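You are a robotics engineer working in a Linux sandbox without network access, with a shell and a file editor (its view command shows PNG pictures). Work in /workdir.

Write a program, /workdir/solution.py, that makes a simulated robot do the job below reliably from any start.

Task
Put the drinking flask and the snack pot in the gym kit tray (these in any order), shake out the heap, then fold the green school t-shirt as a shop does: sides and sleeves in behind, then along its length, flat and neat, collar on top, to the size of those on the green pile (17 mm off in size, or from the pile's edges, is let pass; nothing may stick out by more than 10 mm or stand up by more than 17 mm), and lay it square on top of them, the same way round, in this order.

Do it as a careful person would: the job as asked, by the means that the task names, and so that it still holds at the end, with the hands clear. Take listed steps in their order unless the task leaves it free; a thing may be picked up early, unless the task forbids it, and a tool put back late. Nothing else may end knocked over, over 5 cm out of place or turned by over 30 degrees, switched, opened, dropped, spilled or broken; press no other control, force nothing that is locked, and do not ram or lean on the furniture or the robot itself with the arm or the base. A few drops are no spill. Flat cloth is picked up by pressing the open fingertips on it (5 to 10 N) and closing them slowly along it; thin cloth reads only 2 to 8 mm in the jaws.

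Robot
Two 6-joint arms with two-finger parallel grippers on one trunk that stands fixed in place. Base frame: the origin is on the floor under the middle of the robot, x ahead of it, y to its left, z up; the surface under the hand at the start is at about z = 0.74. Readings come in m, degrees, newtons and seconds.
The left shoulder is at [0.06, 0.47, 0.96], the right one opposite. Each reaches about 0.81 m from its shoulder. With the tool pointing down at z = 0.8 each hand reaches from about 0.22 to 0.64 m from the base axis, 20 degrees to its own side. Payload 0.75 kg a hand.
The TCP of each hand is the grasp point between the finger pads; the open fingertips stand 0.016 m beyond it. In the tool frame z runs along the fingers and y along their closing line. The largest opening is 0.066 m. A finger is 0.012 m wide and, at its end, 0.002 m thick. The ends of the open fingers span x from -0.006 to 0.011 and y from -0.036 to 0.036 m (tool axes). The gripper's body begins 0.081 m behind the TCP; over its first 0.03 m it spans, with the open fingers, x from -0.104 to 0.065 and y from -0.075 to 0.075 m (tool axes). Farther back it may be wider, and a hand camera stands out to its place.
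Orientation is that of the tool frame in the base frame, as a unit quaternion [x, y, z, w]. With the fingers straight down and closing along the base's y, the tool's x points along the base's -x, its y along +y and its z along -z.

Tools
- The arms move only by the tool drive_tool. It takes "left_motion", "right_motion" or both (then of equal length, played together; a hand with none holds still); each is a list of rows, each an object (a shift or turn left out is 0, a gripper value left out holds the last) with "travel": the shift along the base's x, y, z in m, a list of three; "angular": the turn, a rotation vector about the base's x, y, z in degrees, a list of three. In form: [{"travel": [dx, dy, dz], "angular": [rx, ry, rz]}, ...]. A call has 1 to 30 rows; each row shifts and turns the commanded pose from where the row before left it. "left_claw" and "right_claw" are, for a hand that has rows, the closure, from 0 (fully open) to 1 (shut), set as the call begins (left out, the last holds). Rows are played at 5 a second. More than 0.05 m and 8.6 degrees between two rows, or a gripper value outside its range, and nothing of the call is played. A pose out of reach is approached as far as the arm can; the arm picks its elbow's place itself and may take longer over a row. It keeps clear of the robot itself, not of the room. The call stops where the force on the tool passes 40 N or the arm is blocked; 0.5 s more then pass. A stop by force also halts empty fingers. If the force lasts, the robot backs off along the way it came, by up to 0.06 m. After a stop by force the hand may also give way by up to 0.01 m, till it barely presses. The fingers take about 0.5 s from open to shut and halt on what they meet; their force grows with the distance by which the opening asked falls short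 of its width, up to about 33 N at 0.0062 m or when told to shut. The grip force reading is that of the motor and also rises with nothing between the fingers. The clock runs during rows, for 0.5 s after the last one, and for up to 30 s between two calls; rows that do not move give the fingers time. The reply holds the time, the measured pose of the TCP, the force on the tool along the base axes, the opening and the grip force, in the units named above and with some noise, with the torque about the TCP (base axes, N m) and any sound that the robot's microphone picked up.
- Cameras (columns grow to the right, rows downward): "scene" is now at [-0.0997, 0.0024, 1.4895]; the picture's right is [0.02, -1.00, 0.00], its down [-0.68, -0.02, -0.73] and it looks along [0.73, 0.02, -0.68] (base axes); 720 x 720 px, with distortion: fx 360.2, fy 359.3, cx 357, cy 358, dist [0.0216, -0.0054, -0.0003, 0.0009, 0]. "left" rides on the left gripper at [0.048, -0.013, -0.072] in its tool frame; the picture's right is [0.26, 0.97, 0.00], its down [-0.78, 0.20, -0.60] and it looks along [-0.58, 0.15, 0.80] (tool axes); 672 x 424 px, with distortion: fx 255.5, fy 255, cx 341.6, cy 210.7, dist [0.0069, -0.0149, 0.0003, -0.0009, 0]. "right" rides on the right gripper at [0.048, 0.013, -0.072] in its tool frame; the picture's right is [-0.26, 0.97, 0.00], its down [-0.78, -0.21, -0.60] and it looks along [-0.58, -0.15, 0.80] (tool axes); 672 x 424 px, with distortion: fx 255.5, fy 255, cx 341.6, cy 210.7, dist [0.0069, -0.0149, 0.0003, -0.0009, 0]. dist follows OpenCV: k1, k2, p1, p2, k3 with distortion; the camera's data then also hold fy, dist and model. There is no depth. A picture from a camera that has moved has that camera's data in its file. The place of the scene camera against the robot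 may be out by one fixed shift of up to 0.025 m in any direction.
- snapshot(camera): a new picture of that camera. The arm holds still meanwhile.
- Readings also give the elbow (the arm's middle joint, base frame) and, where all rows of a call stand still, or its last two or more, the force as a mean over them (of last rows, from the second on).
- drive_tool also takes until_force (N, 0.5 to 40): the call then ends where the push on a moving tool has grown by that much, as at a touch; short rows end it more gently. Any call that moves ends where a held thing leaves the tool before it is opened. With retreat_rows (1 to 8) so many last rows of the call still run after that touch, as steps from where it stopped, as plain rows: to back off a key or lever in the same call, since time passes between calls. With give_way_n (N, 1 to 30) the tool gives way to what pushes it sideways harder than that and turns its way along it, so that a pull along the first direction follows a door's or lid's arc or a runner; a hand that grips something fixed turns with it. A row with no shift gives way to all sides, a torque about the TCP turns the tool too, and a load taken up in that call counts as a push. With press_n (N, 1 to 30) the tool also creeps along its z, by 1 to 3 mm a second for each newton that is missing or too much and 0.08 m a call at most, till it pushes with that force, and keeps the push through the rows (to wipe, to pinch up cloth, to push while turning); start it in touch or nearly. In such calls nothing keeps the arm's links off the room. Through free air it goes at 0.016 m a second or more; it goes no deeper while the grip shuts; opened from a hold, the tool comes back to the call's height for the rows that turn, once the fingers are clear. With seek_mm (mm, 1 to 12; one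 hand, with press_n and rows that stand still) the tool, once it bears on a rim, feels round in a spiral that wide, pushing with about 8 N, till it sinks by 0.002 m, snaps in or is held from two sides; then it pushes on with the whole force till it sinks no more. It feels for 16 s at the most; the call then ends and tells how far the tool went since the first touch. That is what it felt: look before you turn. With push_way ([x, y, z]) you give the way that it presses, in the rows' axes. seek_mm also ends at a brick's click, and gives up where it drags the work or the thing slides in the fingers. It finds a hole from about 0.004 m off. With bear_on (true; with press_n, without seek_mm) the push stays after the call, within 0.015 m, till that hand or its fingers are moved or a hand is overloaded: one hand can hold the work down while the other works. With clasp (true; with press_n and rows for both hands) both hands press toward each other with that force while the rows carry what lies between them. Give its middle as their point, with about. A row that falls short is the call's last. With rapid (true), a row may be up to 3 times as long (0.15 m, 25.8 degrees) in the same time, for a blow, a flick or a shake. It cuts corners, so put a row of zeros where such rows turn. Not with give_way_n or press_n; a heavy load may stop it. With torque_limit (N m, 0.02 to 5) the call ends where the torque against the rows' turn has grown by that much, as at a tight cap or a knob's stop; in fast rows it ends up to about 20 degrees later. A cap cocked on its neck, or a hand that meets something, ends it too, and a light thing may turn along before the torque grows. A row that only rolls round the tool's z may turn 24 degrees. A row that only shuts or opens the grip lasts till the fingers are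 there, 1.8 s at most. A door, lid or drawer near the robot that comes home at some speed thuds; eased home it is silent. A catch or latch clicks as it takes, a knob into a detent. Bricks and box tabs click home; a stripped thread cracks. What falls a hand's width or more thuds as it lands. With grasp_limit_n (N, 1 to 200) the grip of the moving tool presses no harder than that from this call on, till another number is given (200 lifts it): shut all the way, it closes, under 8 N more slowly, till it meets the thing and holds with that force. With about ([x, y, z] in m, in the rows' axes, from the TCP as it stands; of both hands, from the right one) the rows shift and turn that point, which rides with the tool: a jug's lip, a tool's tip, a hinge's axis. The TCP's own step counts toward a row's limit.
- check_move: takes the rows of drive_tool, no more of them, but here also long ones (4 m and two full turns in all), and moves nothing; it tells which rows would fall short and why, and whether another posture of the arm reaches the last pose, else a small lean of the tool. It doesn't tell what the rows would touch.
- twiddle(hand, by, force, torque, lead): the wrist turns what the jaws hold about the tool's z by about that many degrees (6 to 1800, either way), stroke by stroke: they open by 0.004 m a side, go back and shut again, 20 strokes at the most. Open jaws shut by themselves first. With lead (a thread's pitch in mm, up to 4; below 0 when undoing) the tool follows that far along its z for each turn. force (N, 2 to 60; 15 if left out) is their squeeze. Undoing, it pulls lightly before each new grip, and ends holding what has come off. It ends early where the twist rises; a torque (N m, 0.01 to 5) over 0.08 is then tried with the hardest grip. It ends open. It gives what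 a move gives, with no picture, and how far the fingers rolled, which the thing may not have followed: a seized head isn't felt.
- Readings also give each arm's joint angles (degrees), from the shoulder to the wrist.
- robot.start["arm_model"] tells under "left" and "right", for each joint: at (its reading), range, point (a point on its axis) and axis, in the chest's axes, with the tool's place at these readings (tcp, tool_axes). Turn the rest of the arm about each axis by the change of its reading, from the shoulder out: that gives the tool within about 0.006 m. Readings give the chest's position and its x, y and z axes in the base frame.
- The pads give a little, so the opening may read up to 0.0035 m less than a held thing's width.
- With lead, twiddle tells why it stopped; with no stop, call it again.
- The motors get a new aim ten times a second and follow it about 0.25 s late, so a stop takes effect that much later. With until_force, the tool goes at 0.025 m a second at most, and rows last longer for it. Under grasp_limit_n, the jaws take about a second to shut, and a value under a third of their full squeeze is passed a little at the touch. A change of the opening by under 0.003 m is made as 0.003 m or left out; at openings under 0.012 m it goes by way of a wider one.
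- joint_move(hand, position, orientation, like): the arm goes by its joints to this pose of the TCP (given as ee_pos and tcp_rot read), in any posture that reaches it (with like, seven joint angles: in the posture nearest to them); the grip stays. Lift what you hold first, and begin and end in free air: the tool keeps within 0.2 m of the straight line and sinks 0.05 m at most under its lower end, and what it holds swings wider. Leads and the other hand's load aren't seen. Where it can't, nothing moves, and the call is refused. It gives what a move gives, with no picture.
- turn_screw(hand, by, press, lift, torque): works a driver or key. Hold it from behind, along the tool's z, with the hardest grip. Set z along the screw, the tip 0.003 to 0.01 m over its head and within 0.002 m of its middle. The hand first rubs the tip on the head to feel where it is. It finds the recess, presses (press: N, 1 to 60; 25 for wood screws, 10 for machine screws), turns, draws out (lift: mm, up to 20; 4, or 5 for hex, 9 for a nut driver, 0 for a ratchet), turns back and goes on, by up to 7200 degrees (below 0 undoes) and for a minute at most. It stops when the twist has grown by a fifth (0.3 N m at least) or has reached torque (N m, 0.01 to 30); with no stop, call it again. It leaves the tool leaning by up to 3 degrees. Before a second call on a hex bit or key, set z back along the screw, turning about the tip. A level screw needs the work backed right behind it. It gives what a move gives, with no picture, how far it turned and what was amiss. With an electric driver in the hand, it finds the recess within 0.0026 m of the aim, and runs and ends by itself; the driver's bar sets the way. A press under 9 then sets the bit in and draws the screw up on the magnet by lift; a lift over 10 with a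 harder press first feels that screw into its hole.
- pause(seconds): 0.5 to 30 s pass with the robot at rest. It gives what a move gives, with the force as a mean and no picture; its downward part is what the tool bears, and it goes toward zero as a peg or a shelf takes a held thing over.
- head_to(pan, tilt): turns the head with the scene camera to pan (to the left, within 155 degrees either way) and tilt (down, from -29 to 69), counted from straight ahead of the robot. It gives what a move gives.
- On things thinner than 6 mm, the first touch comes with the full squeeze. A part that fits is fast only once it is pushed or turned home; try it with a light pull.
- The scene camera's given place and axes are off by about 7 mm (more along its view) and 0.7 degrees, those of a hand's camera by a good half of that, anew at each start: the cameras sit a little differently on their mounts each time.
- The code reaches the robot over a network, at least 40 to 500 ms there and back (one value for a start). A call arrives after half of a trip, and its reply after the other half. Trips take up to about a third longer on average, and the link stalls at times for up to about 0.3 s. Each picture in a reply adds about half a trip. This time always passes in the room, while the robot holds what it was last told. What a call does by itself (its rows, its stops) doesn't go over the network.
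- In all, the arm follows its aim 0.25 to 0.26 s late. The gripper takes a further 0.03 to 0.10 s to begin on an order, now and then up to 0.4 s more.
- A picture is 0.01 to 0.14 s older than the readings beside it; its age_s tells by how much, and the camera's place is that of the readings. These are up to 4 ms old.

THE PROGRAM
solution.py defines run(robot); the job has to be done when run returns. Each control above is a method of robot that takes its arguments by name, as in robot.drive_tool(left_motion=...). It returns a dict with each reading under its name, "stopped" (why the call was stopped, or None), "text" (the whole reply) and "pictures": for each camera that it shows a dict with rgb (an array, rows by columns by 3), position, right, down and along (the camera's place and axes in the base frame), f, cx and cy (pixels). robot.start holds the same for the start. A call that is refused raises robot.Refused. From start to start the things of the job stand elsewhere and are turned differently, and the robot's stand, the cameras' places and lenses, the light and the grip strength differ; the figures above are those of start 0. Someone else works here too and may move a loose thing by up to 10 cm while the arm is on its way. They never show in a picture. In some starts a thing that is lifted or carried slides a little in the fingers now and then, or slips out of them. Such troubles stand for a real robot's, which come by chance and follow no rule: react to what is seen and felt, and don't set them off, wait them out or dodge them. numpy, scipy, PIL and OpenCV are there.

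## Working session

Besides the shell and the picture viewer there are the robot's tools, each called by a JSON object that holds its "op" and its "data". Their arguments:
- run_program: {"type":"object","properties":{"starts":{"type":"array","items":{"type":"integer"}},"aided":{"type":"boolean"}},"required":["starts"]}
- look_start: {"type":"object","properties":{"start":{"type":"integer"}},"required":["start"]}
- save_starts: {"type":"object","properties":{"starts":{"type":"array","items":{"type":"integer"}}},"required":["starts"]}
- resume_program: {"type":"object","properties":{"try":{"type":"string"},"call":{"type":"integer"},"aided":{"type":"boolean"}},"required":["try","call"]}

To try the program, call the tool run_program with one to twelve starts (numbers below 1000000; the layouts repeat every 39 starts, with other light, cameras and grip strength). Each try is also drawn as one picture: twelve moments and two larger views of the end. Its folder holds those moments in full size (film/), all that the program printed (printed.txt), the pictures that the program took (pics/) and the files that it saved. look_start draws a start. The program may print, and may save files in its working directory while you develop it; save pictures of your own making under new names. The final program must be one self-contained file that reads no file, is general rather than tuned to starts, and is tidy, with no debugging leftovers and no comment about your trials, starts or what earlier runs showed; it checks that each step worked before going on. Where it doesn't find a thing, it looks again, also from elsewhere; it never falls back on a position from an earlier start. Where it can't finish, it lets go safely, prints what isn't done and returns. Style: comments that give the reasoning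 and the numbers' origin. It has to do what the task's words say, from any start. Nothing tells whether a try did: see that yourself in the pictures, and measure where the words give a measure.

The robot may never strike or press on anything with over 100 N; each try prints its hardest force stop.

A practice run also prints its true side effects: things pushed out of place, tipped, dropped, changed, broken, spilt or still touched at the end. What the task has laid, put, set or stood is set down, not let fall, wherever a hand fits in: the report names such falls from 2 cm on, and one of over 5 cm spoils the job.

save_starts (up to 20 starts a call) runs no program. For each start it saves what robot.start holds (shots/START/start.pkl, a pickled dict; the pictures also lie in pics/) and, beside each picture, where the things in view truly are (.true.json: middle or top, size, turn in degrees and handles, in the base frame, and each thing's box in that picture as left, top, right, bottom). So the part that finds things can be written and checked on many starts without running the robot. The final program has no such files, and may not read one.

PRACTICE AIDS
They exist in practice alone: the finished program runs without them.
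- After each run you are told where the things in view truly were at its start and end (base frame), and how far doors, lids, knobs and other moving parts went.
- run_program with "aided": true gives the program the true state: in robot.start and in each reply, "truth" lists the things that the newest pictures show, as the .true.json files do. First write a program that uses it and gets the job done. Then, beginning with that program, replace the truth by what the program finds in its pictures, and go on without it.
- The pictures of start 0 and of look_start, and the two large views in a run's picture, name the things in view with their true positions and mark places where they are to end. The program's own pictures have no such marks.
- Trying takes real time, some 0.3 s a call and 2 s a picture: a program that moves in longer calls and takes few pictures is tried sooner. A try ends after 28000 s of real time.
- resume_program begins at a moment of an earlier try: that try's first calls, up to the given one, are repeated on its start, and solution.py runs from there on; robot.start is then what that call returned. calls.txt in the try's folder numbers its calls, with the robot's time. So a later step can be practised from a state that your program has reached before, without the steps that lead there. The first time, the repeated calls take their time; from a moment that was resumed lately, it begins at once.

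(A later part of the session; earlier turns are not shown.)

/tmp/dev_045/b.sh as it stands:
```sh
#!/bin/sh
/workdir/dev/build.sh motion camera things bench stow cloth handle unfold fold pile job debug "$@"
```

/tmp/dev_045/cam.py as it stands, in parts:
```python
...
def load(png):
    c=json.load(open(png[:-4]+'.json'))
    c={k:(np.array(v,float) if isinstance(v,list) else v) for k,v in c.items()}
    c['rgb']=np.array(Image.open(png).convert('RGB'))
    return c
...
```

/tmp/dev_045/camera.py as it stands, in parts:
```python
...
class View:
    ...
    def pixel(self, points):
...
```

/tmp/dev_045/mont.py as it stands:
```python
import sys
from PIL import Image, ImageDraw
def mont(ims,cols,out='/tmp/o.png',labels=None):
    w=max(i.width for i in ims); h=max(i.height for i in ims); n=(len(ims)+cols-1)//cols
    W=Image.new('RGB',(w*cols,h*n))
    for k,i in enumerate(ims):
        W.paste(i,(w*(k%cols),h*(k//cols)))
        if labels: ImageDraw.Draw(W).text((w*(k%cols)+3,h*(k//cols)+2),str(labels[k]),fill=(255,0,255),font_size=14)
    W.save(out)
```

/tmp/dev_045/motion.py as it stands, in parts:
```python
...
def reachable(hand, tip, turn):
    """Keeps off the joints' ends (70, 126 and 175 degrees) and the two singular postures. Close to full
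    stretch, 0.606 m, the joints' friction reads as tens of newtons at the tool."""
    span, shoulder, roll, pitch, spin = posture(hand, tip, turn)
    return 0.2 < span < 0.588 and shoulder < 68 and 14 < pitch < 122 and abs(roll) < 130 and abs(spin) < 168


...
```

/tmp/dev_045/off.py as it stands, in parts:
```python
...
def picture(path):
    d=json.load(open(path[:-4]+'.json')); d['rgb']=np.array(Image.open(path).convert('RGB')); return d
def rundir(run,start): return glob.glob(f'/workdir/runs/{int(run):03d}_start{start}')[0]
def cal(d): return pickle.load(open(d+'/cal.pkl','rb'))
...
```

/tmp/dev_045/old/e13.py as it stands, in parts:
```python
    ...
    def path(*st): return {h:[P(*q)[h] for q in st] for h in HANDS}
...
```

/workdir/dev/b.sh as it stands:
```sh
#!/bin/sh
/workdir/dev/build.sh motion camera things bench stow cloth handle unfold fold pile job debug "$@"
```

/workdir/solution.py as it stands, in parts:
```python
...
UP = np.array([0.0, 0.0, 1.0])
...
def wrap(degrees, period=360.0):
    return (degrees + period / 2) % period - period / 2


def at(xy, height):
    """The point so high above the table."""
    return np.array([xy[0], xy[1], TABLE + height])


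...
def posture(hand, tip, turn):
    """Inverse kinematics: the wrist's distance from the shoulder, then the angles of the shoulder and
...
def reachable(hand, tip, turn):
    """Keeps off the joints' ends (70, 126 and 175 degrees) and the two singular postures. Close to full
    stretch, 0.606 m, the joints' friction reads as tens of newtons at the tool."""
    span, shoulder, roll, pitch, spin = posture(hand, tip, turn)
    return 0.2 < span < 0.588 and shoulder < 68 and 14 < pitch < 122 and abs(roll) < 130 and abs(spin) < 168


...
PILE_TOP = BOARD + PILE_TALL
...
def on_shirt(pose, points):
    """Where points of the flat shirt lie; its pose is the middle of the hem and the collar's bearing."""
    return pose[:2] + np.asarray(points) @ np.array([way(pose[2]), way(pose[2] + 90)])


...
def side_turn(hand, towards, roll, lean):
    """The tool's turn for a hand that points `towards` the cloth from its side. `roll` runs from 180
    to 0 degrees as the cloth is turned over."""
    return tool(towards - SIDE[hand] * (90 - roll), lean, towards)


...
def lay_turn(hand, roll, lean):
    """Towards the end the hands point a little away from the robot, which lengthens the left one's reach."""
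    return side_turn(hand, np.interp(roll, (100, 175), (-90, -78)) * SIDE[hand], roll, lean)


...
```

```bash
cd /tmp/t; cat > ik.py <<'E'
import sys; sys.path[:0]=['/workdir/dev','/workdir']; sys.dont_write_bytecode=True
import solution,fake,pickle,os,off,re,json,glob
from solution import *
for r,s in ((45,12),(44,43)):
    d=off.rundir(r,s)
    for p in pickle.load(open(d+'/pics.pkl','rb'))[-12:]:
        R=p['reply']; t=Rotation.from_quat(R['left_tcp_rot']); tip=R['left_ee_pos']+t.apply(UP)*0.016
        print(p['file'],np.round(posture('left',tip,t),3),R['left_joint angles'])
t=lay_turn('left',180,68)
for tip in ((0.43,-0.206,0.825),(0.43,-0.196,0.825),(0.42,-0.206,0.825),(0.43,-0.206,0.815),(0.43,-0.186,0.825)):
    print(tip,np.round(posture('left',np.array(tip),t),3))
for lean in (60,68,76):
  for tw in (-90,-78,-66):
    print(lean,tw,np.round(posture('left',np.array((0.43,-0.206,0.82)),side_turn('left',tw,180,lean)),3))
out=[]
for s in range(39):
    T=json.load(open(glob.glob(f'/workdir/shots/{s}/pics/*scene.true.json')[0])); T=T if isinstance(T,list) else T.get('things',T)
    P=[x for x in T if x['name']=='folded green t-shirt']; P=max(P,key=lambda x:x['centre'][2])
    pile=np.r_[np.array(P['centre'][:2])+(-0.006,0.004),wrap(P['yaw']+90,180)]
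    last = at(on_shirt(pile, (0.062, 0.056)), PILE_TOP + 0.03)
    short=min(sh for sh in np.arange(0,.2,.002) if reachable('left',last+(0,sh,0),t))
    out.append((round(short,3),s,round(pile[1]+short+0.006,3)))
print(sorted(out))
E
python3 ik.py
```

```text
082_scene.png [  0.446 -18.67   -2.822  51.076  59.815] [30.3, -18.5, 0.0, 96.2, 2.8, 51.2, -59.8]
087_scene.png [  0.265 -14.255  -2.859  38.16    3.379] [21.1, -14.1, 0.0, 139.4, 2.7, 38.2, -3.2]
105_scene.png [  0.263 -14.803  -2.762  38.52    3.389] [20.9, -14.7, 0.0, 139.9, 2.8, 38.4, -3.5]
112_scene.png [ 0.394 28.686 -9.935 39.289 63.586] [38.2, 28.8, 0.0, 110.1, 9.8, 39.2, -63.4]
115_scene.png [  0.35  -12.022  -1.299  72.478  16.377] [13.8, -11.9, 0.0, 120.6, 1.3, 72.5, -16.4]
122_scene.png [ 0.416 15.092 -9.062 48.103 26.943] [28.0, 15.2, 0.0, 104.6, 9.0, 48.1, -26.9]
128_scene.png [ 0.587 66.874 -8.575 39.896 14.931] [32.3, 67.1, 0.0, 39.5, 8.4, 40.0, -14.8]
133_scene.png [  0.354 -12.462  -1.583  73.545  26.743] [13.5, -12.4, 0.0, 119.8, 1.6, 73.5, -26.8]
139_scene.png [  0.356 -12.336  -1.462  73.871  26.7  ] [13.5, -12.3, 0.0, 119.3, 1.5, 73.8, -26.8]
140_scene.png [  0.356 -12.336  -1.462  73.871  26.7  ] [13.5, -12.3, 0.0, 119.3, 1.5, 73.8, -26.8]
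150_scene.png [  0.396  32.654 -31.735  22.006 147.681] [55.6, 32.8, 0.0, 109.6, 31.7, 22.0, -147.8]
152_scene.png [  0.398   7.021 -64.767  50.244  88.91 ] [36.4, 7.2, 0.0, 109.1, 64.6, 50.3, -88.9]
128_scene.png [  0.585  66.479 -14.031  37.797  25.674] [31.1, 66.7, 0.0, 40.9, 13.9, 37.9, -25.5]
133_scene.png [  0.353 -12.922  -1.61   73.508  26.722] [13.6, -12.8, 0.0, 120.0, 1.6, 73.6, -26.8]
139_scene.png [  0.354 -12.797  -1.491  73.633  26.69 ] [13.6, -12.6, 0.0, 119.6, 1.5, 73.7, -26.8]
140_scene.png [  0.354 -12.797  -1.491  73.633  26.69 ] [13.6, -12.6, 0.0, 119.6, 1.5, 73.7, -26.8]
150_scene.png [  0.401  32.925 -36.126  28.068 163.666] [50.9, 33.0, 0.0, 108.3, 36.0, 28.0, -163.6]
152_scene.png [  0.405  10.655 -65.568  51.218  92.209] [33.8, 10.7, 0.0, 107.4, 65.6, 51.1, -92.2]
155_scene.png [   0.557   62.924 -109.11    22.143   29.004] [56.8, 63.1, 0.0, 57.4, 108.7, 22.2, -28.7]
159_left.png [  0.44   25.725 -42.893  42.103  77.352] [40.9, 25.8, 0.0, 98.1, 42.9, 42.1, -77.4]
161_scene.png [  0.35  -12.603  -1.341  72.322 -13.45 ] [13.9, -12.5, 0.0, 120.6, 1.4, 72.4, 13.3]
162_scene.png [  0.35  -12.603  -1.341  72.322 -13.45 ] [13.9, -12.5, 0.0, 120.6, 1.4, 72.4, 13.3]
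168_scene.png [  0.352 -12.724  -1.136  72.487 -13.23 ] [13.9, -12.7, 0.0, 120.3, 1.1, 72.5, 13.3]
169_scene.png [  0.352 -12.724  -1.136  72.487 -13.23 ] [13.9, -12.7, 0.0, 120.3, 1.1, 72.5, 13.3]
(0.43, -0.206, 0.825) [  0.584  68.772 -82.775  20.836   1.039]
(0.43, -0.196, 0.825) [  0.576  66.186 -89.915  21.18    8.916]
(0.42, -0.206, 0.825) [  0.579  66.972 -88.131  19.921   6.427]
(0.43, -0.206, 0.815) [  0.585  70.107 -84.362  20.768   2.738]
(0.43, -0.186, 0.825) [  0.568  63.956 -95.783  21.828  15.484]
60 -90 [  0.605  78.427 -51.142  42.152 -26.656]
60 -78 [  0.595  70.885 -48.303  25.615 -33.297]
60 -66 [  0.585  66.991 -24.529  13.008 -62.922]
68 -90 [  0.605  81.039 -65.74   38.636 -13.74 ]
68 -78 [  0.585  69.431 -83.591  20.799   1.913]
68 -66 [   0.574   66.21  -113.406    6.403   25.919]
76 -90 [  0.602  80.466 -86.67   37.16    6.687]
76 -78 [   0.58    70.674 -114.566   24.338   32.428]
76 -66 [   0.569   67.629 -157.253   16.353   69.649]Traceback (most recent call last):
  File "/tmp/t/ik.py", line 18, in <module>
    P=[x for x in T if x['name']=='folded green t-shirt']; P=max(P,key=lambda x:x['centre'][2])
                                                             ~~~^^^^^^^^^^^^^^^^^^^^^^^^^^^^^^^
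ValueError: max() iterable argument is empty
```

```bash
cd /workdir/dev; sed -i 's/shoulder < 68 and/shoulder < 69 and/' motion.py; sh b.sh m1; cd /tmp/t; python3 dry2.py | head -4; python3 dry5.py | grep -v lay
```

```text
ok  (0.38, -0.31, 0) drawn 0.066 left 0.000  t=65 0s
ok  (0.392, -0.332, 6) drawn 0.086 left 0.000  t=65 0s
ok  (0.392, -0.332, -5) drawn 0.114 left 0.000  t=78 0s
ok  (0.367, -0.295, 6) drawn 0.032 left 0.032  t=50 0s
ok  ('left', False) (2, 60) 0s
ok  ('left', True) (3, 81) 0s
ok  ('right', False) (2, 62) 0s
ok  ('right', True) (3, 83) 0s
ok  0 0.32127872343690067 0s
ok  0.1 0.47 0s
```

{"op": "run_program", "data": {"starts": [17,42,40,58,6,10,2,37], "aided": true}}

```text
start 17: the program ran to its end; ended at 432 s after 254 calls; force stops 0; side effects: none; picture: runs/046_start17/film.png
truly, at the start (base frame, m): drinking flask middle [0.659, -0.239, 0.797], turned -88.0 degrees; gym tray top [0.622, -0.367, 0.75], turned -88.0 degrees; snack pot middle [0.571, -0.242, 0.762], turned -88.0 degrees; green school t-shirt middle [0.46, 0.137, 0.774], its own corners (two of the hem, then the upper outer ends) [[0.453, 0.093, 0.741], [0.433, 0.143, 0.742], [0.451, 0.253, 0.741], [0.518, 0.097, 0.741]], the middle of its top edge [0.461, 0.167, 0.796], 18% lying open; folded green t-shirt middle [0.383, -0.329, 0.777], turned -87.0 degrees; folded green t-shirt middle [0.395, -0.323, 0.756], turned -89.0 degrees; pile board middle [0.483, -0.321, 0.743], turned -88.0 degrees; gym kit tray middle [0.622, -0.367, 0.761], turned -88.0 degrees; striped face towel middle [0.816, -0.339, 0.764], its own corners [[0.881, -0.231, 0.743], [0.812, -0.385, 0.742], [0.855, -0.449, 0.743], [0.73, -0.205, 0.746]], 28% lying open
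truly, at the end (base frame, m): drinking flask middle [0.655, -0.331, 0.801], turned -87.0 degrees; gym tray top [0.622, -0.367, 0.75], turned -88.0 degrees; snack pot middle [0.599, -0.376, 0.766], turned -86.0 degrees; green school t-shirt middle [0.369, -0.321, 0.803], its own corners (two of the hem, then the upper outer ends) [[0.452, -0.316, 0.794], [0.45, -0.372, 0.799], [0.366, -0.278, 0.797], [0.41, -0.352, 0.813]], the middle of its top edge [0.461, -0.329, 0.813], 25% lying open; folded green t-shirt middle [0.384, -0.331, 0.777], turned -90.0 degrees; folded green t-shirt middle [0.395, -0.336, 0.756], turned -94.0 degrees; pile board middle [0.483, -0.321, 0.743], turned -88.0 degrees; gym kit tray middle [0.622, -0.367, 0.761], turned -88.0 degrees
The fold has failed: the shirt does not lie flat.
Done.

start 42: the program ran to its end; ended at 248 s after 159 calls; force stops 0; side effects: none; picture: runs/046_start42/film.png
truly, at the start (base frame, m): drinking flask middle [0.649, -0.24, 0.797], turned -89.0 degrees; gym tray top [0.609, -0.368, 0.75], turned -89.0 degrees; snack pot middle [0.561, -0.242, 0.762], turned -89.0 degrees; green school t-shirt middle [0.46, 0.137, 0.774], its own corners (two of the hem, then the upper outer ends) [[0.453, 0.093, 0.741], [0.433, 0.143, 0.742], [0.45, 0.253, 0.741], [0.518, 0.097, 0.741]], the middle of its top edge [0.46, 0.167, 0.796], 18% lying open; folded green t-shirt middle [0.37, -0.325, 0.777], turned -88.0 degrees; folded green t-shirt middle [0.38, -0.32, 0.756], turned -90.0 degrees; pile board middle [0.47, -0.318, 0.743], turned -89.0 degrees; gym kit tray middle [0.609, -0.368, 0.761], turned -89.0 degrees
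truly, at the end (base frame, m): drinking flask middle [0.644, -0.338, 0.801], turned -90.0 degrees; gym tray top [0.608, -0.37, 0.75], turned -89.0 degrees; snack pot middle [0.584, -0.389, 0.766], turned -89.0 degrees; green school t-shirt middle [0.415, 0.069, 0.75], its own corners (two of the hem, then the upper outer ends) [[0.456, 0.255, 0.746], [0.416, 0.287, 0.742], [0.558, -0.028, 0.743], [0.454, -0.058, 0.755]], the middle of its top edge [0.387, -0.104, 0.742], 49% lying open; folded green t-shirt middle [0.37, -0.325, 0.777], turned -88.0 degrees; folded green t-shirt middle [0.38, -0.32, 0.756], turned -90.0 degrees; pile board middle [0.47, -0.318, 0.743], turned -89.0 degrees; gym kit tray middle [0.608, -0.37, 0.761], turned -89.0 degrees
The fold has failed: the first side does not fold.
Stopped, as the first side does not fold. Not done: shake out the shirt, fold it and lay it on the pile; push the pile back to its place.

start 40: the program ran to its end; ended at 333 s after 166 calls; force stops 1, the hardest at 40 N; side effects: none; picture: runs/046_start40/film.png
truly, at the start (base frame, m): drinking flask middle [0.671, -0.233, 0.797], turned -92.0 degrees; gym tray top [0.625, -0.359, 0.75], turned -92.0 degrees; snack pot middle [0.583, -0.231, 0.762], turned -92.0 degrees; green school t-shirt middle [0.46, 0.163, 0.774], its own corners (two of the hem, then the upper outer ends) [[0.467, 0.207, 0.741], [0.487, 0.157, 0.742], [0.469, 0.048, 0.741], [0.402, 0.203, 0.741]], the middle of its top edge [0.459, 0.133, 0.796], 18% lying open; folded green t-shirt middle [0.389, -0.305, 0.777], turned -90.0 degrees
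truly, at the end (base frame, m): drinking flask middle [0.661, -0.328, 0.801], turned -92.0 degrees; gym tray top [0.625, -0.359, 0.75], turned -92.0 degrees; snack pot middle [0.602, -0.366, 0.766], turned -88.0 degrees; green school t-shirt middle [0.382, -0.293, 0.804], its own corners (two of the hem, then the upper outer ends) [[0.458, -0.237, 0.792], [0.447, -0.34, 0.812], [0.443, -0.249, 0.814], [0.401, -0.319, 0.804]], the middle of its top edge [0.467, -0.298, 0.791], 27% lying open; folded green t-shirt middle [0.39, -0.298, 0.777], turned -86.0 degrees; folded green t-shirt middle [0.404, -0.297, 0.756], turned -89.0 degrees; pile board middle [0.489, -0.303, 0.743], turned -92.0 degrees; gym kit tray middle [0.625, -0.359, 0.761], turned -92.0 degrees
Done.

start 58: the program ran to its end; ended at 311 s after 162 calls; force stops 0; side effects: none; picture: runs/046_start58/film.png
truly, at the start (base frame, m): drinking flask middle [0.649, -0.21, 0.797], turned -86.0 degrees; gym tray top [0.616, -0.34, 0.75], turned -86.0 degrees; snack pot middle [0.561, -0.216, 0.762], turned -86.0 degrees; green school t-shirt middle [0.463, 0.159, 0.772], its own corners (two of the hem, then the upper outer ends) [[0.384, 0.155, 0.741], [0.456, 0.163, 0.741], [0.512, 0.061, 0.741], [0.408, 0.236, 0.741]], the middle of its top edge [0.547, 0.137, 0.745], 20% lying open; folded green t-shirt middle [0.375, -0.309, 0.777], turned -85.0 degrees; folded green t-shirt middle [0.387, -0.301, 0.756], turned -87.0 degrees; pile board middle [0.475, -0.297, 0.743], turned -86.0 degrees; gym kit tray middle [0.616, -0.34, 0.761], turned -86.0 degrees
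truly, at the end (base frame, m): drinking flask middle [0.652, -0.317, 0.801], turned -86.0 degrees; gym tray top [0.614, -0.342, 0.75], turned -84.0 degrees; snack pot middle [0.595, -0.37, 0.766], turned -93.0 degrees; green school t-shirt middle [0.391, 0.015, 0.748], its own corners (two of the hem, then the upper outer ends) [[0.614, 0.034, 0.748], [0.593, 0.015, 0.754], [0.278, 0.08, 0.755], [0.299, -0.01, 0.753]], the middle of its top edge [0.197, 0.019, 0.741], 50% lying open; folded green t-shirt middle [0.375, -0.309, 0.777], turned -85.0 degrees; folded green t-shirt middle [0.387, -0.301, 0.756], turned -87.0 degrees; pile board middle [0.475, -0.297, 0.743], turned -86.0 degrees; gym kit tray middle [0.614, -0.342, 0.761], turned -84.0 degrees
The fold has failed: the fingers get no hold of the cloth.
Stopped, as the fingers get no hold of the cloth. Not done: shake out the shirt, fold it and lay it on the pile; push the pile back to its place.

start 6: the program ran to its end; ended at 327 s after 170 calls; force stops 0; side effects: none; picture: runs/046_start6/film.png
truly, at the start (base frame, m): drinking flask middle [0.672, -0.24, 0.797], turned -90.0 degrees; gym tray top [0.63, -0.367, 0.75], turned -90.0 degrees; snack pot middle [0.584, -0.24, 0.762], turned -90.0 degrees; green school t-shirt middle [0.463, 0.159, 0.772], its own corners (two of the hem, then the upper outer ends) [[0.384, 0.155, 0.741], [0.456, 0.163, 0.741], [0.512, 0.061, 0.741], [0.408, 0.236, 0.741]], the middle of its top edge [0.547, 0.137, 0.745], 20% lying open; folded green t-shirt middle [0.392, -0.32, 0.777], turned -89.0 degrees; folded green t-shirt middle [0.402, -0.316, 0.756], turned -91.0 degrees; pile board middle [0.492, -0.315, 0.743], turned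 -90.0 degrees; gym kit tray middle [0.63, -0.367, 0.761], turned -90.0 degrees
truly, at the end (base frame, m): drinking flask middle [0.663, -0.337, 0.801], turned -90.0 degrees; gym tray top [0.63, -0.368, 0.75], turned -90.0 degrees; snack pot middle [0.609, -0.383, 0.766], turned -88.0 degrees; green school t-shirt middle [0.364, -0.326, 0.801], its own corners (two of the hem, then the upper outer ends) [[0.439, -0.265, 0.796], [0.42, -0.369, 0.801], [0.41, -0.276, 0.804], [0.38, -0.356, 0.792]], the middle of its top edge [0.464, -0.312, 0.789], 27% lying open; folded green t-shirt middle [0.396, -0.311, 0.777], turned -83.0 degrees; folded green t-shirt middle [0.412, -0.311, 0.756], turned -85.0 degrees; pile board middle [0.492, -0.315, 0.743], turned -90.0 degrees; gym kit tray middle [0.63, -0.368, 0.761], turned -90.0 degrees
Done.

start 10: the program ran to its end; ended at 573 s after 329 calls; force stops 1, the hardest at 40 N; side effects: none; picture: runs/046_start10/film.png
truly, at the start (base frame, m): drinking flask middle [0.659, -0.239, 0.797], turned -89.0 degrees; gym tray top [0.62, -0.366, 0.75], turned -89.0 degrees; snack pot middle [0.571, -0.241, 0.762], turned -89.0 degrees; green school t-shirt middle [0.457, 0.141, 0.772], its own corners (two of the hem, then the upper outer ends) [[0.536, 0.145, 0.741], [0.464, 0.137, 0.741], [0.408, 0.239, 0.741], [0.512, 0.064, 0.741]], the middle of its top edge [0.373, 0.163, 0.745], 21% lying open; folded green t-shirt middle [0.381, -0.325, 0.777], turned -87.0 degrees; folded green t-shirt middle [0.392, -0.32, 0.756], turned -90.0 degrees; pile board middle [0.481, -0.318, 0.743], turned -89.0 degrees
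truly, at the end (base frame, m): drinking flask middle [0.653, -0.34, 0.801], turned -89.0 degrees; gym tray top [0.62, -0.367, 0.75], turned -89.0 degrees; snack pot middle [0.592, -0.383, 0.766], turned -90.0 degrees; green school t-shirt middle [0.379, -0.336, 0.802], its own corners (two of the hem, then the upper outer ends) [[0.459, -0.316, 0.793], [0.452, -0.405, 0.803], [0.409, -0.293, 0.8], [0.433, -0.371, 0.806]], the middle of its top edge [0.483, -0.359, 0.79], 27% lying open; folded green t-shirt middle [0.389, -0.323, 0.777], turned -99.0 degrees; folded green t-shirt middle [0.394, -0.338, 0.756], turned -100.0 degrees; pile board middle [0.481, -0.318, 0.743], turned -89.0 degrees; gym kit tray middle [0.62, -0.367, 0.761], turned -89.0 degrees
The fold has failed: the first side does not fold.
Done.

start 2: the program ran to its end; ended at 329 s after 166 calls; force stops 0; side effects: none; picture: runs/046_start2/film.png
truly, at the start (base frame, m): drinking flask middle [0.648, -0.246, 0.797], turned -90.0 degrees; gym tray top [0.606, -0.373, 0.75], turned -90.0 degrees; snack pot middle [0.56, -0.246, 0.762], turned -90.0 degrees; green school t-shirt middle [0.46, 0.163, 0.774], its own corners (two of the hem, then the upper outer ends) [[0.467, 0.207, 0.741], [0.487, 0.157, 0.742], [0.469, 0.047, 0.741], [0.402, 0.203, 0.741]], the middle of its top edge [0.459, 0.133, 0.796], 18% lying open; folded green t-shirt middle [0.368, -0.325, 0.777], turned -89.0 degrees; folded green t-shirt middle [0.378, -0.321, 0.756], turned -91.0 degrees; pile board middle [0.468, -0.321, 0.743], turned -90.0 degrees
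truly, at the end (base frame, m): drinking flask middle [0.641, -0.342, 0.801], turned -90.0 degrees; gym tray top [0.605, -0.373, 0.75], turned -90.0 degrees; snack pot middle [0.579, -0.384, 0.766], turned -89.0 degrees; green school t-shirt middle [0.345, -0.338, 0.802], its own corners (two of the hem, then the upper outer ends) [[0.415, -0.262, 0.789], [0.419, -0.397, 0.804], [0.362, -0.311, 0.804], [0.338, -0.345, 0.792]], the middle of its top edge [0.456, -0.312, 0.789], 30% lying open; folded green t-shirt middle [0.369, -0.326, 0.777], turned -88.0 degrees; folded green t-shirt middle [0.38, -0.332, 0.756], turned -91.0 degrees; pile board middle [0.468, -0.32, 0.743], turned -90.0 degrees; gym kit tray middle [0.605, -0.373, 0.761], turned -90.0 degrees
Done.

start 37: the program ran to its end; ended at 368 s after 182 calls; force stops 1, the hardest at 40 N; side effects: none; picture: runs/046_start37/film.png
truly, at the start (base frame, m): drinking flask middle [0.65, -0.249, 0.797], turned -89.0 degrees; gym tray top [0.61, -0.377, 0.75], turned -89.0 degrees; snack pot middle [0.562, -0.25, 0.762], turned -89.0 degrees; green school t-shirt middle [0.457, 0.141, 0.772], its own corners (two of the hem, then the upper outer ends) [[0.536, 0.145, 0.741], [0.464, 0.137, 0.741], [0.408, 0.239, 0.741], [0.512, 0.064, 0.741]], the middle of its top edge [0.373, 0.163, 0.745], 21% lying open; folded green t-shirt middle [0.371, -0.332, 0.777], turned -88.0 degrees; folded green t-shirt middle [0.381, -0.327, 0.756], turned -91.0 degrees; pile board middle [0.471, -0.326, 0.743], turned -89.0 degrees; gym kit tray middle [0.61, -0.377, 0.761], turned -89.0 degrees
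truly, at the end (base frame, m): drinking flask middle [0.642, -0.345, 0.801], turned -89.0 degrees; gym tray top [0.609, -0.377, 0.75], turned -89.0 degrees; snack pot middle [0.587, -0.392, 0.766], turned -88.0 degrees; green school t-shirt middle [0.356, -0.325, 0.804], its own corners (two of the hem, then the upper outer ends) [[0.436, -0.289, 0.795], [0.429, -0.366, 0.806], [0.351, -0.298, 0.802], [0.386, -0.346, 0.804]], the middle of its top edge [0.455, -0.331, 0.805], 25% lying open; folded green t-shirt middle [0.384, -0.321, 0.777], turned -78.0 degrees; folded green t-shirt middle [0.395, -0.318, 0.756], turned -80.0 degrees; pile board middle [0.471, -0.326, 0.743], turned -89.0 degrees; gym kit tray middle [0.609, -0.377, 0.761], turned -89.0 degrees
Done.
```

```bash
cd /workdir/runs; for s in 17 42 40 58 6 10 2 37; do echo "== $s"; grep -v '^\[\|  pic\|  locate' 046_start$s/log.txt | grep -v '^  File\|^    \|Traceback' | cut -c1-190; tail -5 046_start$s/log.txt | grep '^\[' | tail -1 | cut -c1-14; done
```

```text
== 17
ONE [0.404 0.24 ]
strip [[0.465, -0.007], [0.361, 0.099]] [0.424 0.384]
SAG 0.015 span 0.415
found 0.0011 [ 0.292  0.088 -4.524] [[0.292, 0.184], [0.322, -0.206]]
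NEXT left hem [0.316 0.238]
SAG 0.035 span 0.463
SAG 0.02 span 0.475
SAG 0.02 span 0.482
SAG 0.015 span 0.489
found 0.0036 [  0.696   0.236 221.063] [[0.017, -0.13], [0.321, 0.22]]
clear 6
NEXT right shoulder [0.319 0.087]
SAG 0.02 span 0.36
SAG 0.015 span 0.368
FLAT False [0.459, 0.248, -98.67] astray 0.38 crease [0.133 0.128 0.13  0.13  0.134 0.14  0.141] print 1495
TROUBLE the shirt does not lie flat
ONE [0.324 0.261]
strip [[0.374, 0.011], [0.662, 0.403]] [0.448 0.052]
SAG 0.035 span 0.44
SAG 0.02 span 0.452
SAG 0.015 span 0.459
found 0.0173 [  0.478   0.208 -47.394] [[0.016, 0.142], [0.336, -0.149]]
clear -10
AGAIN
ONE [0.406 0.13 ]
strip [[0.452, -0.038], [0.646, 0.399]] [0.455 0.038]
SAG 0.03 span 0.446
SAG 0.025 span 0.456
SAG 0.01 span 0.465
found 0.0038 [  0.692   0.237 221.802] [[0.032, -0.109], [0.323, 0.219]]
clear 4
NEXT right shoulder [0.317 0.084]
SAG 0.03 span 0.344
SAG 0.016 span 0.355
FLAT True [0.46, 0.256, -98.433] astray 0.05 crease [0.146 0.13  0.131 0.131 0.134 0.139 0.143] print 0
SAG 0.05 span 0.362
SAG 0.025 span 0.384
SAG 0.0 span 0.393
FLAT False [0.458, 0.277, -97.577] astray 0.27 crease [0.156 0.151 0.149 0.146 0.143 0.141 0.141] print 1607
SAG 0.015 span 0.376
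FLAT True [0.405, 0.273, -96.176] astray 0.05 crease [0.082 0.085 0.085 0.087 0.089 0.094 0.1  ] print 0
SIDE2 [-0.009  0.149]
SIDE2 [0.307 0.238]
STRIP [  0.409   0.285 -97.657] 0.431 [0.162 0.169 0.171 0.177 0.179 0.188 0.188]
STRIP [ 6.19000e-01 -1.00000e-03 -1.77241e+02] 0.403 [0.159 0.165 0.173 0.177 0.178 0.181 0.185]
ASIDE -0.005 half 0.06
SHORT 0.062
SHORT 0.0
PACKET [ 0.216 -0.023 -3.273] 0.222 [0.182 0.185 0.186 0.188 0.189 0.192 0.19 ]
BELOW 0.603 0.0
END pile [ 0.379 -0.243 -0.66 ] half 0.08
CHECK print 1250 [-0.002  0.01 ] beyond [-0.02  -0.004 -0.012 -0.015]
LAID shirt [0.369, -0.239, 0.803] [[0.285, -0.145, 0.807], [0.276, -0.329, 0.793], [0.462, -0.316, 0.805], [0.479, -0.166, 0.789]] 0.836
LAID pile [([0.385, -0.249, 0.777], -88.0), ([0.397, -0.252, 0.756], -92.0)]
BACK [-0.001 -0.082] of 0.078
END shirt [0.369, -0.321, 0.803] [[0.273, -0.409, 0.793], [0.459, -0.4, 0.804], [0.48, -0.25, 0.789], [0.287, -0.225, 0.807]] 0.836
END pile [([0.384, -0.331, 0.777], -90.0), ([0.395, -0.336, 0.756], -94.0)]
PATTED shirt [0.369, -0.321, 0.803] [[0.273, -0.409, 0.793], [0.459, -0.4, 0.804], [0.48, -0.25, 0.789], [0.286, -0.225, 0.806]] 0.835
PATTED pile [([0.384, -0.331, 0.777], -90.0), ([0.395, -0.336, 0.756], -94.0)]
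[2960|431.6] p
== 42
ONE [0.401 0.24 ]
strip [[0.483, -0.018], [0.366, 0.092], [0.654, 0.408]] [0.43  0.387 0.045]
SAG 0.0 span 0.421
found 0.0016 [ 0.296  0.08  -3.347] [[0.29, 0.193], [0.32, -0.203]]
NEXT left hem [0.316 0.228]
SAG 0.03 span 0.459
SAG 0.02 span 0.469
SAG 0.01 span 0.476
found 0.0044 [  0.701   0.229 222.175] [[0.022, -0.13], [0.323, 0.21]]
clear 3
NEXT right shoulder [0.329 0.073]
SAG 0.01 span 0.345
FLAT False [0.463, 0.245, -100.858] astray 0.36 crease [0.134 0.122 0.123 0.122 0.127 0.134 0.135] print 1023
SAG 0.03 span 0.329
SAG 0.01 span 0.341
FLAT True [0.347, 0.269, -87.603] astray 0.21 crease [0.038 0.044 0.055 0.061 0.069 0.083 0.096] print 0
SAG 0.0 span 0.322
FLAT False [0.469, 0.265, -102.218] astray 0.45 crease [0.149 0.144 0.142 0.136 0.13  0.126 0.123] print 910
SAG 0.035 span 0.343
SAG 0.02 span 0.357
SAG 0.0 span 0.365
FLAT True [0.38, 0.277, -96.898] astray 0.23 crease [0.062 0.055 0.052 0.056 0.057 0.065 0.074] print 0
SAG 0.05 span 0.333
SAG 0.006 span 0.356
FLAT False [0.372, 0.268, -88.652] astray 0.37 crease [0.06  0.075 0.084 0.096 0.101 0.106 0.119] print 598
SAG 0.045 span 0.367
SAG 0.03 span 0.385
SAG 0.02 span 0.396
SAG 0.01 span 0.403
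FLAT True [0.298, 0.298, -85.119] astray 0.26 crease [-0.02  -0.009 -0.     0.012  0.026  0.046  0.063] print 0
TROUBLE the first side does not fold
[1628|247.8] p
== 40
ONE [0.355 0.172]
strip [[0.487, 0.069], [0.368, 0.215], [0.689, 0.409]] [0.342 0.303 0.074]
ONE [0.487 0.069]
strip [[0.414, -0.054], [0.449, 0.272], [0.641, 0.395]] [0.481 0.2   0.029]
SAG 0.01 span 0.473
found 0.0055 [ 6.92000e-01 -4.50000e-02  1.41092e+02] [[0.286, -0.213], [0.007, 0.133]]
clear 11
NEXT left shoulder [0.31  0.089]
SAG 0.0 span 0.365
FLAT False [0.413, -0.096, 90.9] astray 0.13 crease [0.13  0.135 0.138 0.137 0.136 0.139 0.145] print 1397
SAG 0.0 span 0.385
FLAT True [0.344, -0.112, 87.337] astray 0.1 crease [0.083 0.081 0.082 0.083 0.085 0.086 0.09 ] print 0
SIDE2 [-0.007 -0.148]
SIDE2 [ 0.316 -0.243]
STRIP [ 0.353 -0.125 85.006] 0.43 [0.163 0.172 0.179 0.189 0.194 0.197 0.202]
STRIP [  0.62    0.    178.975] 0.405 [0.162 0.166 0.174 0.184 0.186 0.192 0.2  ]
ASIDE 0.008 half 0.062
SHORT 0.046
SHORT 0.0
PACKET [ 0.218  0.011 -0.152] 0.239 [0.19  0.188 0.19  0.192 0.194 0.198 0.202]
BELOW 0.361 0.0
END pile [ 0.382 -0.243  0.869] half 0.082
CHECK print 1379 [ 0.01  -0.006] beyond [-0.015 -0.005 -0.011 -0.006]
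LAID shirt [0.38, -0.241, 0.804] [[0.285, -0.154, 0.806], [0.293, -0.338, 0.811], [0.486, -0.33, 0.801], [0.475, -0.154, 0.79]] 0.835
LAID pile [([0.387, -0.249, 0.777], -87.0), ([0.399, -0.253, 0.756], -91.0)]
BACK [ 0.002 -0.052] of 0.051
END shirt [0.382, -0.293, 0.804] [[0.284, -0.208, 0.807], [0.297, -0.391, 0.811], [0.49, -0.378, 0.801], [0.474, -0.202, 0.791]] 0.835
END pile [([0.39, -0.298, 0.777], -86.0), ([0.404, -0.297, 0.756], -89.0)]
PATTED shirt [0.382, -0.293, 0.804] [[0.284, -0.208, 0.8], [0.297, -0.391, 0.811], [0.49, -0.378, 0.801], [0.474, -0.201, 0.791]] 0.835
PATTED pile [([0.39, -0.298, 0.777], -86.0), ([0.404, -0.297, 0.756], -89.0)]
[1871|332.6] p
== 58
ONE [0.385 0.251]
strip [[0.343, 0.016], [0.639, 0.401]] [0.463 0.028]
SAG 0.01 span 0.455
found 0.0055 [ 6.97000e-01 -5.00000e-02  1.42395e+02] [[0.285, -0.21], [0.024, 0.133]]
clear 11
NEXT left shoulder [0.311 0.076]
SAG 0.0 span 0.351
FLAT True [0.429, -0.113, 95.559] astray 0.06 crease [0.165 0.158 0.15  0.145 0.134 0.134 0.131] print 0
SAG 0.0 span 0.362
FLAT False [0.412, -0.104, 94.684] astray 0.05 crease [0.154 0.14  0.133 0.125 0.12  0.116 0.115] print 1115
SAG 0.0 span 0.388
FLAT True [0.294, -0.093, 82.711] astray 0.41 crease [0.043 0.048 0.053 0.058 0.065 0.076 0.079] print 0
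SAG 0.016 span 0.343
FLAT False [0.353, -0.114, 85.907] astray 0.02 crease [0.105 0.106 0.095 0.095 0.099 0.11  0.111] print 1293
SAG 0.0 span 0.371
FLAT True [0.327, -0.111, 87.707] astray 0.16 crease [0.066 0.068 0.068 0.072 0.071 0.075 0.079] print 0
SIDE2 [-0.007 -0.143]
SIDE2 [ 0.315 -0.245]
STRIP [ 0.345 -0.127 85.929] 0.433 [0.159 0.165 0.171 0.18  0.184 0.191 0.193]
STRIP [ 5.98000e-01 -6.00000e-02  1.65541e+02] 0.404 [0.17  0.177 0.18  0.181 0.182 0.188 0.192]
STRIP [ 5.95000e-01 -3.40000e-02  1.71428e+02] 0.394 [0.171 0.177 0.18  0.183 0.185 0.188 0.194]
STRIP [ 5.930e-01 -2.200e-02  1.732e+02] 0.388 [0.17  0.177 0.181 0.183 0.185 0.186 0.194]
MISSED ['right']
MISSED ['right']
MISSED ['right']
TROUBLE the fingers get no hold of the cloth
[1915|310.5] p
== 6
ONE [0.389 0.25 ]
strip [[0.357, 0.014], [0.653, 0.397]] [0.456 0.04 ]
SAG 0.025 span 0.447
SAG 0.01 span 0.456
found 0.0049 [ 6.90000e-01 -5.00000e-02  1.40801e+02] [[0.285, -0.206], [0.011, 0.127]]
clear 10
NEXT left shoulder [0.307 0.087]
SAG 0.006 span 0.364
FLAT True [0.406, -0.108, 89.13] astray 0.31 crease [0.175 0.168 0.161 0.155 0.148 0.149 0.148] print 0
SAG 0.0 span 0.372
FLAT False [0.431, -0.088, 96.181] astray 0.08 crease [0.16  0.144 0.134 0.128 0.123 0.125 0.129] print 1125
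SAG 0.0 span 0.385
FLAT True [0.353, -0.103, 88.006] astray 0.13 crease [0.091 0.091 0.091 0.093 0.095 0.095 0.097] print 0
SIDE2 [-0.012 -0.144]
SIDE2 [ 0.31  -0.236]
STRIP [ 0.354 -0.117 86.022] 0.43 [0.173 0.178 0.187 0.191 0.191 0.192 0.194]
STRIP [6.14000e-01 1.60000e-02 1.82442e+02] 0.401 [0.176 0.179 0.188 0.187 0.185 0.184 0.188]
ASIDE -0.015 half 0.068
SHORT 0.074
SHORT 0.0
PACKET [ 0.214 -0.025  9.059] 0.238 [0.192 0.192 0.192 0.192 0.193 0.194 0.193]
BELOW 0.533 0.0
END pile [ 0.388 -0.246  5.315] half 0.08
CHECK print 978 [-0.01  -0.011] beyond [-0.029  0.01   0.005  0.005]
LAID shirt [0.359, -0.237, 0.801] [[0.242, -0.176, 0.789], [0.301, -0.354, 0.8], [0.492, -0.276, 0.789], [0.436, -0.138, 0.81]] 0.828
LAID pile [([0.389, -0.223, 0.777], -79.0), ([0.404, -0.239, 0.756], -86.0)]
BACK [ 0.003 -0.088] of 0.073
END shirt [0.364, -0.326, 0.801] [[0.252, -0.256, 0.789], [0.296, -0.438, 0.799], [0.493, -0.376, 0.79], [0.449, -0.233, 0.81]] 0.828
END pile [([0.396, -0.311, 0.777], -83.0), ([0.412, -0.311, 0.756], -85.0)]
PATTED shirt [0.364, -0.326, 0.801] [[0.252, -0.256, 0.788], [0.296, -0.438, 0.798], [0.493, -0.376, 0.79], [0.449, -0.233, 0.809]] 0.827
PATTED pile [([0.396, -0.311, 0.777], -83.0), ([0.412, -0.311, 0.756], -85.0)]
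[1837|326.2] p
== 10
ONE [0.409 0.255]
strip [[0.458, -0.023], [0.459, 0.214], [0.51, 0.267]] [0.444 0.237 0.162]
SAG 0.025 span 0.432
SAG 0.015 span 0.441
found 0.0039 [ 6.9500e-01 -6.2000e-02  1.4047e+02] [[0.291, -0.198], [0.022, 0.123]]
clear 8
NEXT left shoulder [0.313 0.077]
SAG 0.0 span 0.354
FLAT False [0.42, -0.105, 91.454] astray 0.22 crease [0.151 0.151 0.152 0.15  0.151 0.152 0.148] print 1247
SAG 0.0 span 0.389
FLAT True [0.334, -0.102, 85.683] astray 0.22 crease [0.082 0.086 0.087 0.088 0.091 0.095 0.099] print 0
SAG 0.0 span 0.378
FLAT False [0.392, -0.089, 89.108] astray 0.26 crease [0.133 0.132 0.133 0.132 0.127 0.127 0.13 ] print 1244
SAG 0.0 span 0.393
FLAT True [0.341, -0.103, 85.376] astray 0.21 crease [0.085 0.087 0.09  0.093 0.097 0.1   0.103] print 0
SAG 0.0 span 0.366
FLAT False [0.397, -0.108, 90.684] astray 0.16 crease [0.146 0.141 0.136 0.132 0.131 0.128 0.127] print 1276
SAG 0.0 span 0.389
FLAT True [0.338, -0.11, 88.04] astray 0.24 crease [0.082 0.084 0.086 0.088 0.09  0.09  0.092] print 0
TROUBLE the first side does not fold
ONE [ 0.31  -0.098]
strip [[0.396, 0.06], [0.631, 0.413]] [0.393 0.032]
SAG 0.0 span 0.387
found 0.0014 [  0.52    0.247 -79.712] [[0.038, 0.065], [0.398, 0.002]]
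clear -68
AGAIN
ONE [ 0.335 -0.102]
strip [[0.294, 0.047], [0.428, 0.006], [0.64, 0.398]] [0.466 0.425 0.032]
SAG 0.022 span 0.463
SAG 0.022 span 0.471
SAG 0.075 span 0.478
SAG 0.021 span 0.495
found 0.0032 [0.299 0.074 3.187] [[0.309, 0.236], [0.29, -0.228]]
NEXT left hem [0.293 0.227]
SAG 0.0 span 0.468
found 0.0036 [  0.713   0.235 223.878] [[0.038, -0.127], [0.336, 0.193]]
clear -2
NEXT right shoulder [0.347 0.068]
SAG 0.035 span 0.331
SAG 0.015 span 0.345
FLAT True [0.486, 0.251, -99.93] astray 0.3 crease [0.161 0.163 0.161 0.151 0.146 0.147 0.149] print 0
SAG 0.0 span 0.355
FLAT False [0.458, 0.251, -98.807] astray 0.38 crease [0.137 0.135 0.133 0.134 0.138 0.145 0.147] print 1607
SAG 0.0 span 0.388
FLAT True [0.402, 0.283, -97.2] astray 0.2 crease [0.084 0.087 0.087 0.088 0.089 0.09  0.092] print 0
SAG 0.0 span 0.372
FLAT False [0.465, 0.267, -99.413] astray 0.26 crease [0.143 0.138 0.137 0.137 0.135 0.134 0.137] print 1599
SAG 0.0 span 0.381
FLAT True [0.407, 0.282, -96.465] astray 0.05 crease [0.086 0.09  0.092 0.094 0.097 0.101 0.105] print 0
SIDE2 [-0.005  0.146]
SIDE2 [0.309 0.243]
STRIP [  0.416   0.292 -97.254] 0.433 [0.164 0.173 0.177 0.181 0.181 0.185 0.184]
STRIP [ 6.21000e-01  1.10000e-02 -1.76625e+02] 0.404 [0.162 0.17  0.173 0.177 0.179 0.181 0.184]
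ASIDE 0.002 half 0.063
SHORT 0.07
SHORT 0.006
SHORT 0.0
PACKET [ 0.225 -0.009  4.897] 0.236 [0.188 0.186 0.188 0.187 0.191 0.194 0.191]
BELOW 0.373 0.0
END pile [ 0.388 -0.237 -2.431] half 0.081
CHECK print 1368 [ 0.017 -0.015] beyond [ 0.009 -0.014 -0.01   0.011]
LAID shirt [0.386, -0.246, 0.802] [[0.293, -0.335, 0.801], [0.468, -0.338, 0.791], [0.491, -0.159, 0.798], [0.292, -0.151, 0.802]] 0.831
LAID pile [([0.394, -0.233, 0.777], -92.0), ([0.401, -0.242, 0.756], -94.0)]
BACK [-0.006 -0.088] of 0.087
END shirt [0.379, -0.336, 0.802] [[0.276, -0.413, 0.801], [0.449, -0.437, 0.791], [0.494, -0.262, 0.798], [0.297, -0.23, 0.802]] 0.83
END pile [([0.389, -0.323, 0.777], -99.0), ([0.394, -0.338, 0.756], -100.0)]
PATTED shirt [0.379, -0.336, 0.802] [[0.276, -0.413, 0.801], [0.449, -0.437, 0.791], [0.494, -0.262, 0.798], [0.297, -0.23, 0.802]] 0.83
PATTED pile [([0.389, -0.323, 0.777], -99.0), ([0.394, -0.338, 0.756], -100.0)]
[3643|572.9] p
== 2
ONE [0.357 0.17 ]
strip [[0.465, 0.055], [0.38, 0.188], [0.672, 0.391]] [0.367 0.311 0.055]
ONE [0.465 0.055]
strip [[0.429, -0.033]] [0.463]
SAG 0.011 span 0.455
found 0.0045 [ 6.96000e-01 -3.40000e-02  1.44288e+02] [[0.269, -0.208], [0.019, 0.143]]
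clear 14
NEXT left shoulder [0.305 0.08 ]
SAG 0.0 span 0.357
FLAT False [0.427, -0.103, 92.831] astray 0.0 crease [0.146 0.156 0.156 0.153 0.148 0.148 0.145] print 1167
SAG 0.0 span 0.377
FLAT True [0.344, -0.112, 87.384] astray 0.03 crease [0.085 0.085 0.086 0.086 0.089 0.091 0.094] print 0
SIDE2 [-0.01  -0.149]
SIDE2 [ 0.318 -0.246]
STRIP [ 0.347 -0.122 85.109] 0.422 [0.159 0.167 0.179 0.182 0.186 0.191 0.192]
STRIP [6.1900e-01 3.0000e-03 1.8016e+02] 0.397 [0.148 0.162 0.174 0.18  0.182 0.184 0.188]
ASIDE 0.003 half 0.055
SHORT 0.056
SHORT 0.0
PACKET [ 0.229  0.008 -1.479] 0.235 [0.184 0.184 0.182 0.185 0.187 0.188 0.19 ]
BELOW 0.43 0.0
END pile [ 0.364 -0.255  2.962] half 0.079
CHECK print 1187 [-0.001 -0.006] beyond [-0.017  0.001 -0.011  0.005]
LAID shirt [0.342, -0.255, 0.802] [[0.229, -0.19, 0.802], [0.272, -0.37, 0.799], [0.465, -0.323, 0.789], [0.45, -0.165, 0.789]] 0.83
LAID pile [([0.365, -0.244, 0.777], -84.0), ([0.378, -0.251, 0.756], -88.0)]
BACK [ 0.003 -0.081] of 0.063
END shirt [0.345, -0.338, 0.802] [[0.238, -0.264, 0.802], [0.266, -0.446, 0.798], [0.469, -0.409, 0.793], [0.461, -0.258, 0.789]] 0.83
END pile [([0.369, -0.326, 0.777], -88.0), ([0.38, -0.332, 0.756], -91.0)]
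PATTED shirt [0.345, -0.338, 0.802] [[0.238, -0.264, 0.802], [0.266, -0.446, 0.798], [0.469, -0.409, 0.793], [0.461, -0.258, 0.789]] 0.83
PATTED pile [([0.369, -0.326, 0.777], -88.0), ([0.38, -0.332, 0.756], -91.0)]
[1981|328.6] p
== 37
ONE [0.408 0.254]
strip [[0.354, 0.115], [0.484, 0.057], [0.494, 0.189]] [0.379 0.36  0.236]
SAG 0.096 span 0.374
SAG 0.026 span 0.434
SAG 0.02 span 0.443
SAG 0.011 span 0.45
found 0.0016 [0.329 0.068 0.108] [[0.27, 0.216], [0.271, -0.21]]
NEXT left hem [0.336 0.225]
SAG 0.025 span 0.446
SAG 0.02 span 0.454
SAG 0.015 span 0.461
found 0.0055 [  0.7     0.23  228.752] [[0.018, -0.12], [0.344, 0.169]]
clear -8
NEXT right shoulder [0.342 0.03 ]
SAG 0.02 span 0.363
SAG 0.015 span 0.371
FLAT False [0.498, 0.255, -104.084] astray 0.15 crease [0.169 0.162 0.15  0.143 0.136 0.139 0.138] print 1203
SAG 0.02 span 0.377
SAG 0.0 span 0.384
FLAT True [0.403, 0.28, -96.076] astray 0.19 crease [0.084 0.086 0.088 0.088 0.088 0.091 0.097] print 0
SIDE2 [-0.015  0.151]
SIDE2 [0.311 0.25 ]
STRIP [  0.412   0.289 -97.611] 0.431 [0.167 0.174 0.18  0.177 0.179 0.184 0.184]
STRIP [ 6.36000e-01 -3.00000e-03 -1.77982e+02] 0.424 [0.162 0.169 0.175 0.179 0.178 0.183 0.184]
ASIDE 0.011 half 0.062
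SHORT 0.062
SHORT 0.0
PACKET [ 0.233 -0.004 -1.499] 0.229 [0.182 0.183 0.185 0.186 0.188 0.19  0.187]
BELOW 0.617 0.0
END pile [ 0.363 -0.255  8.021] half 0.076
CHECK print 1038 [-0.012  0.002] beyond [-0.027 -0.009 -0.017 -0.008]
LAID shirt [0.343, -0.255, 0.804] [[0.238, -0.185, 0.791], [0.273, -0.355, 0.797], [0.459, -0.305, 0.806], [0.439, -0.168, 0.796]] 0.839
LAID pile [([0.37, -0.254, 0.777], -80.0), ([0.381, -0.252, 0.756], -83.0)]
BACK [ 0.014 -0.073] of 0.07
END shirt [0.357, -0.325, 0.804] [[0.249, -0.259, 0.791], [0.29, -0.428, 0.797], [0.475, -0.371, 0.806], [0.45, -0.235, 0.796]] 0.839
END pile [([0.384, -0.321, 0.777], -78.0), ([0.395, -0.318, 0.756], -80.0)]
PATTED shirt [0.356, -0.325, 0.804] [[0.249, -0.259, 0.791], [0.29, -0.428, 0.797], [0.475, -0.371, 0.806], [0.45, -0.235, 0.796]] 0.839
PATTED pile [([0.384, -0.321, 0.777], -78.0), ([0.395, -0.318, 0.756], -80.0)]
[2197|367.2] p
```

```bash
cd /workdir; cat > /tmp/t/ends.py <<'E'
"""ends.py RUN s1,s2.. : overhead hand pictures + head top view of the end state"""
import sys,re; sys.path.insert(0,'/workdir/dev')
from off import *
ns=load('motion','camera')
ims=[];T=[]
for s in sys.argv[2].split(','):
    d=rundir(sys.argv[1],s); fix=cal(d)[0]; P=pickle.load(open(d+'/pics.pkl','rb'))
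    R=[p for p in P if 'right' in p['file']][-2:]
    for p in R[:1]:
        im=Image.open(f"{d}/pics/{p['file']}").convert('RGB').crop((170,0,520,330)).resize((525,495),Image.LANCZOS); ims.append(im); T.append(s+' '+p['file'][:3])
    p=[p for p in P if 'scene' in p['file']][-1]
    v=ns['View'](picture(f"{d}/pics/{p['file']}"),fix)
    c=v.pixel(np.array([0.38,-0.32,0.79])); ims.append(Image.fromarray(v.rgb).crop((int(c[0]-85),int(c[1]-80),int(c[0]+85),int(c[1]+80))).resize((525,495),Image.LANCZOS)); T.append(s+' head')
mont(ims,4,'/tmp/p.png',T)
E
python3 /tmp/t/ends.py 46 17,40,6,10,2,37
```

```text
(no output)
```

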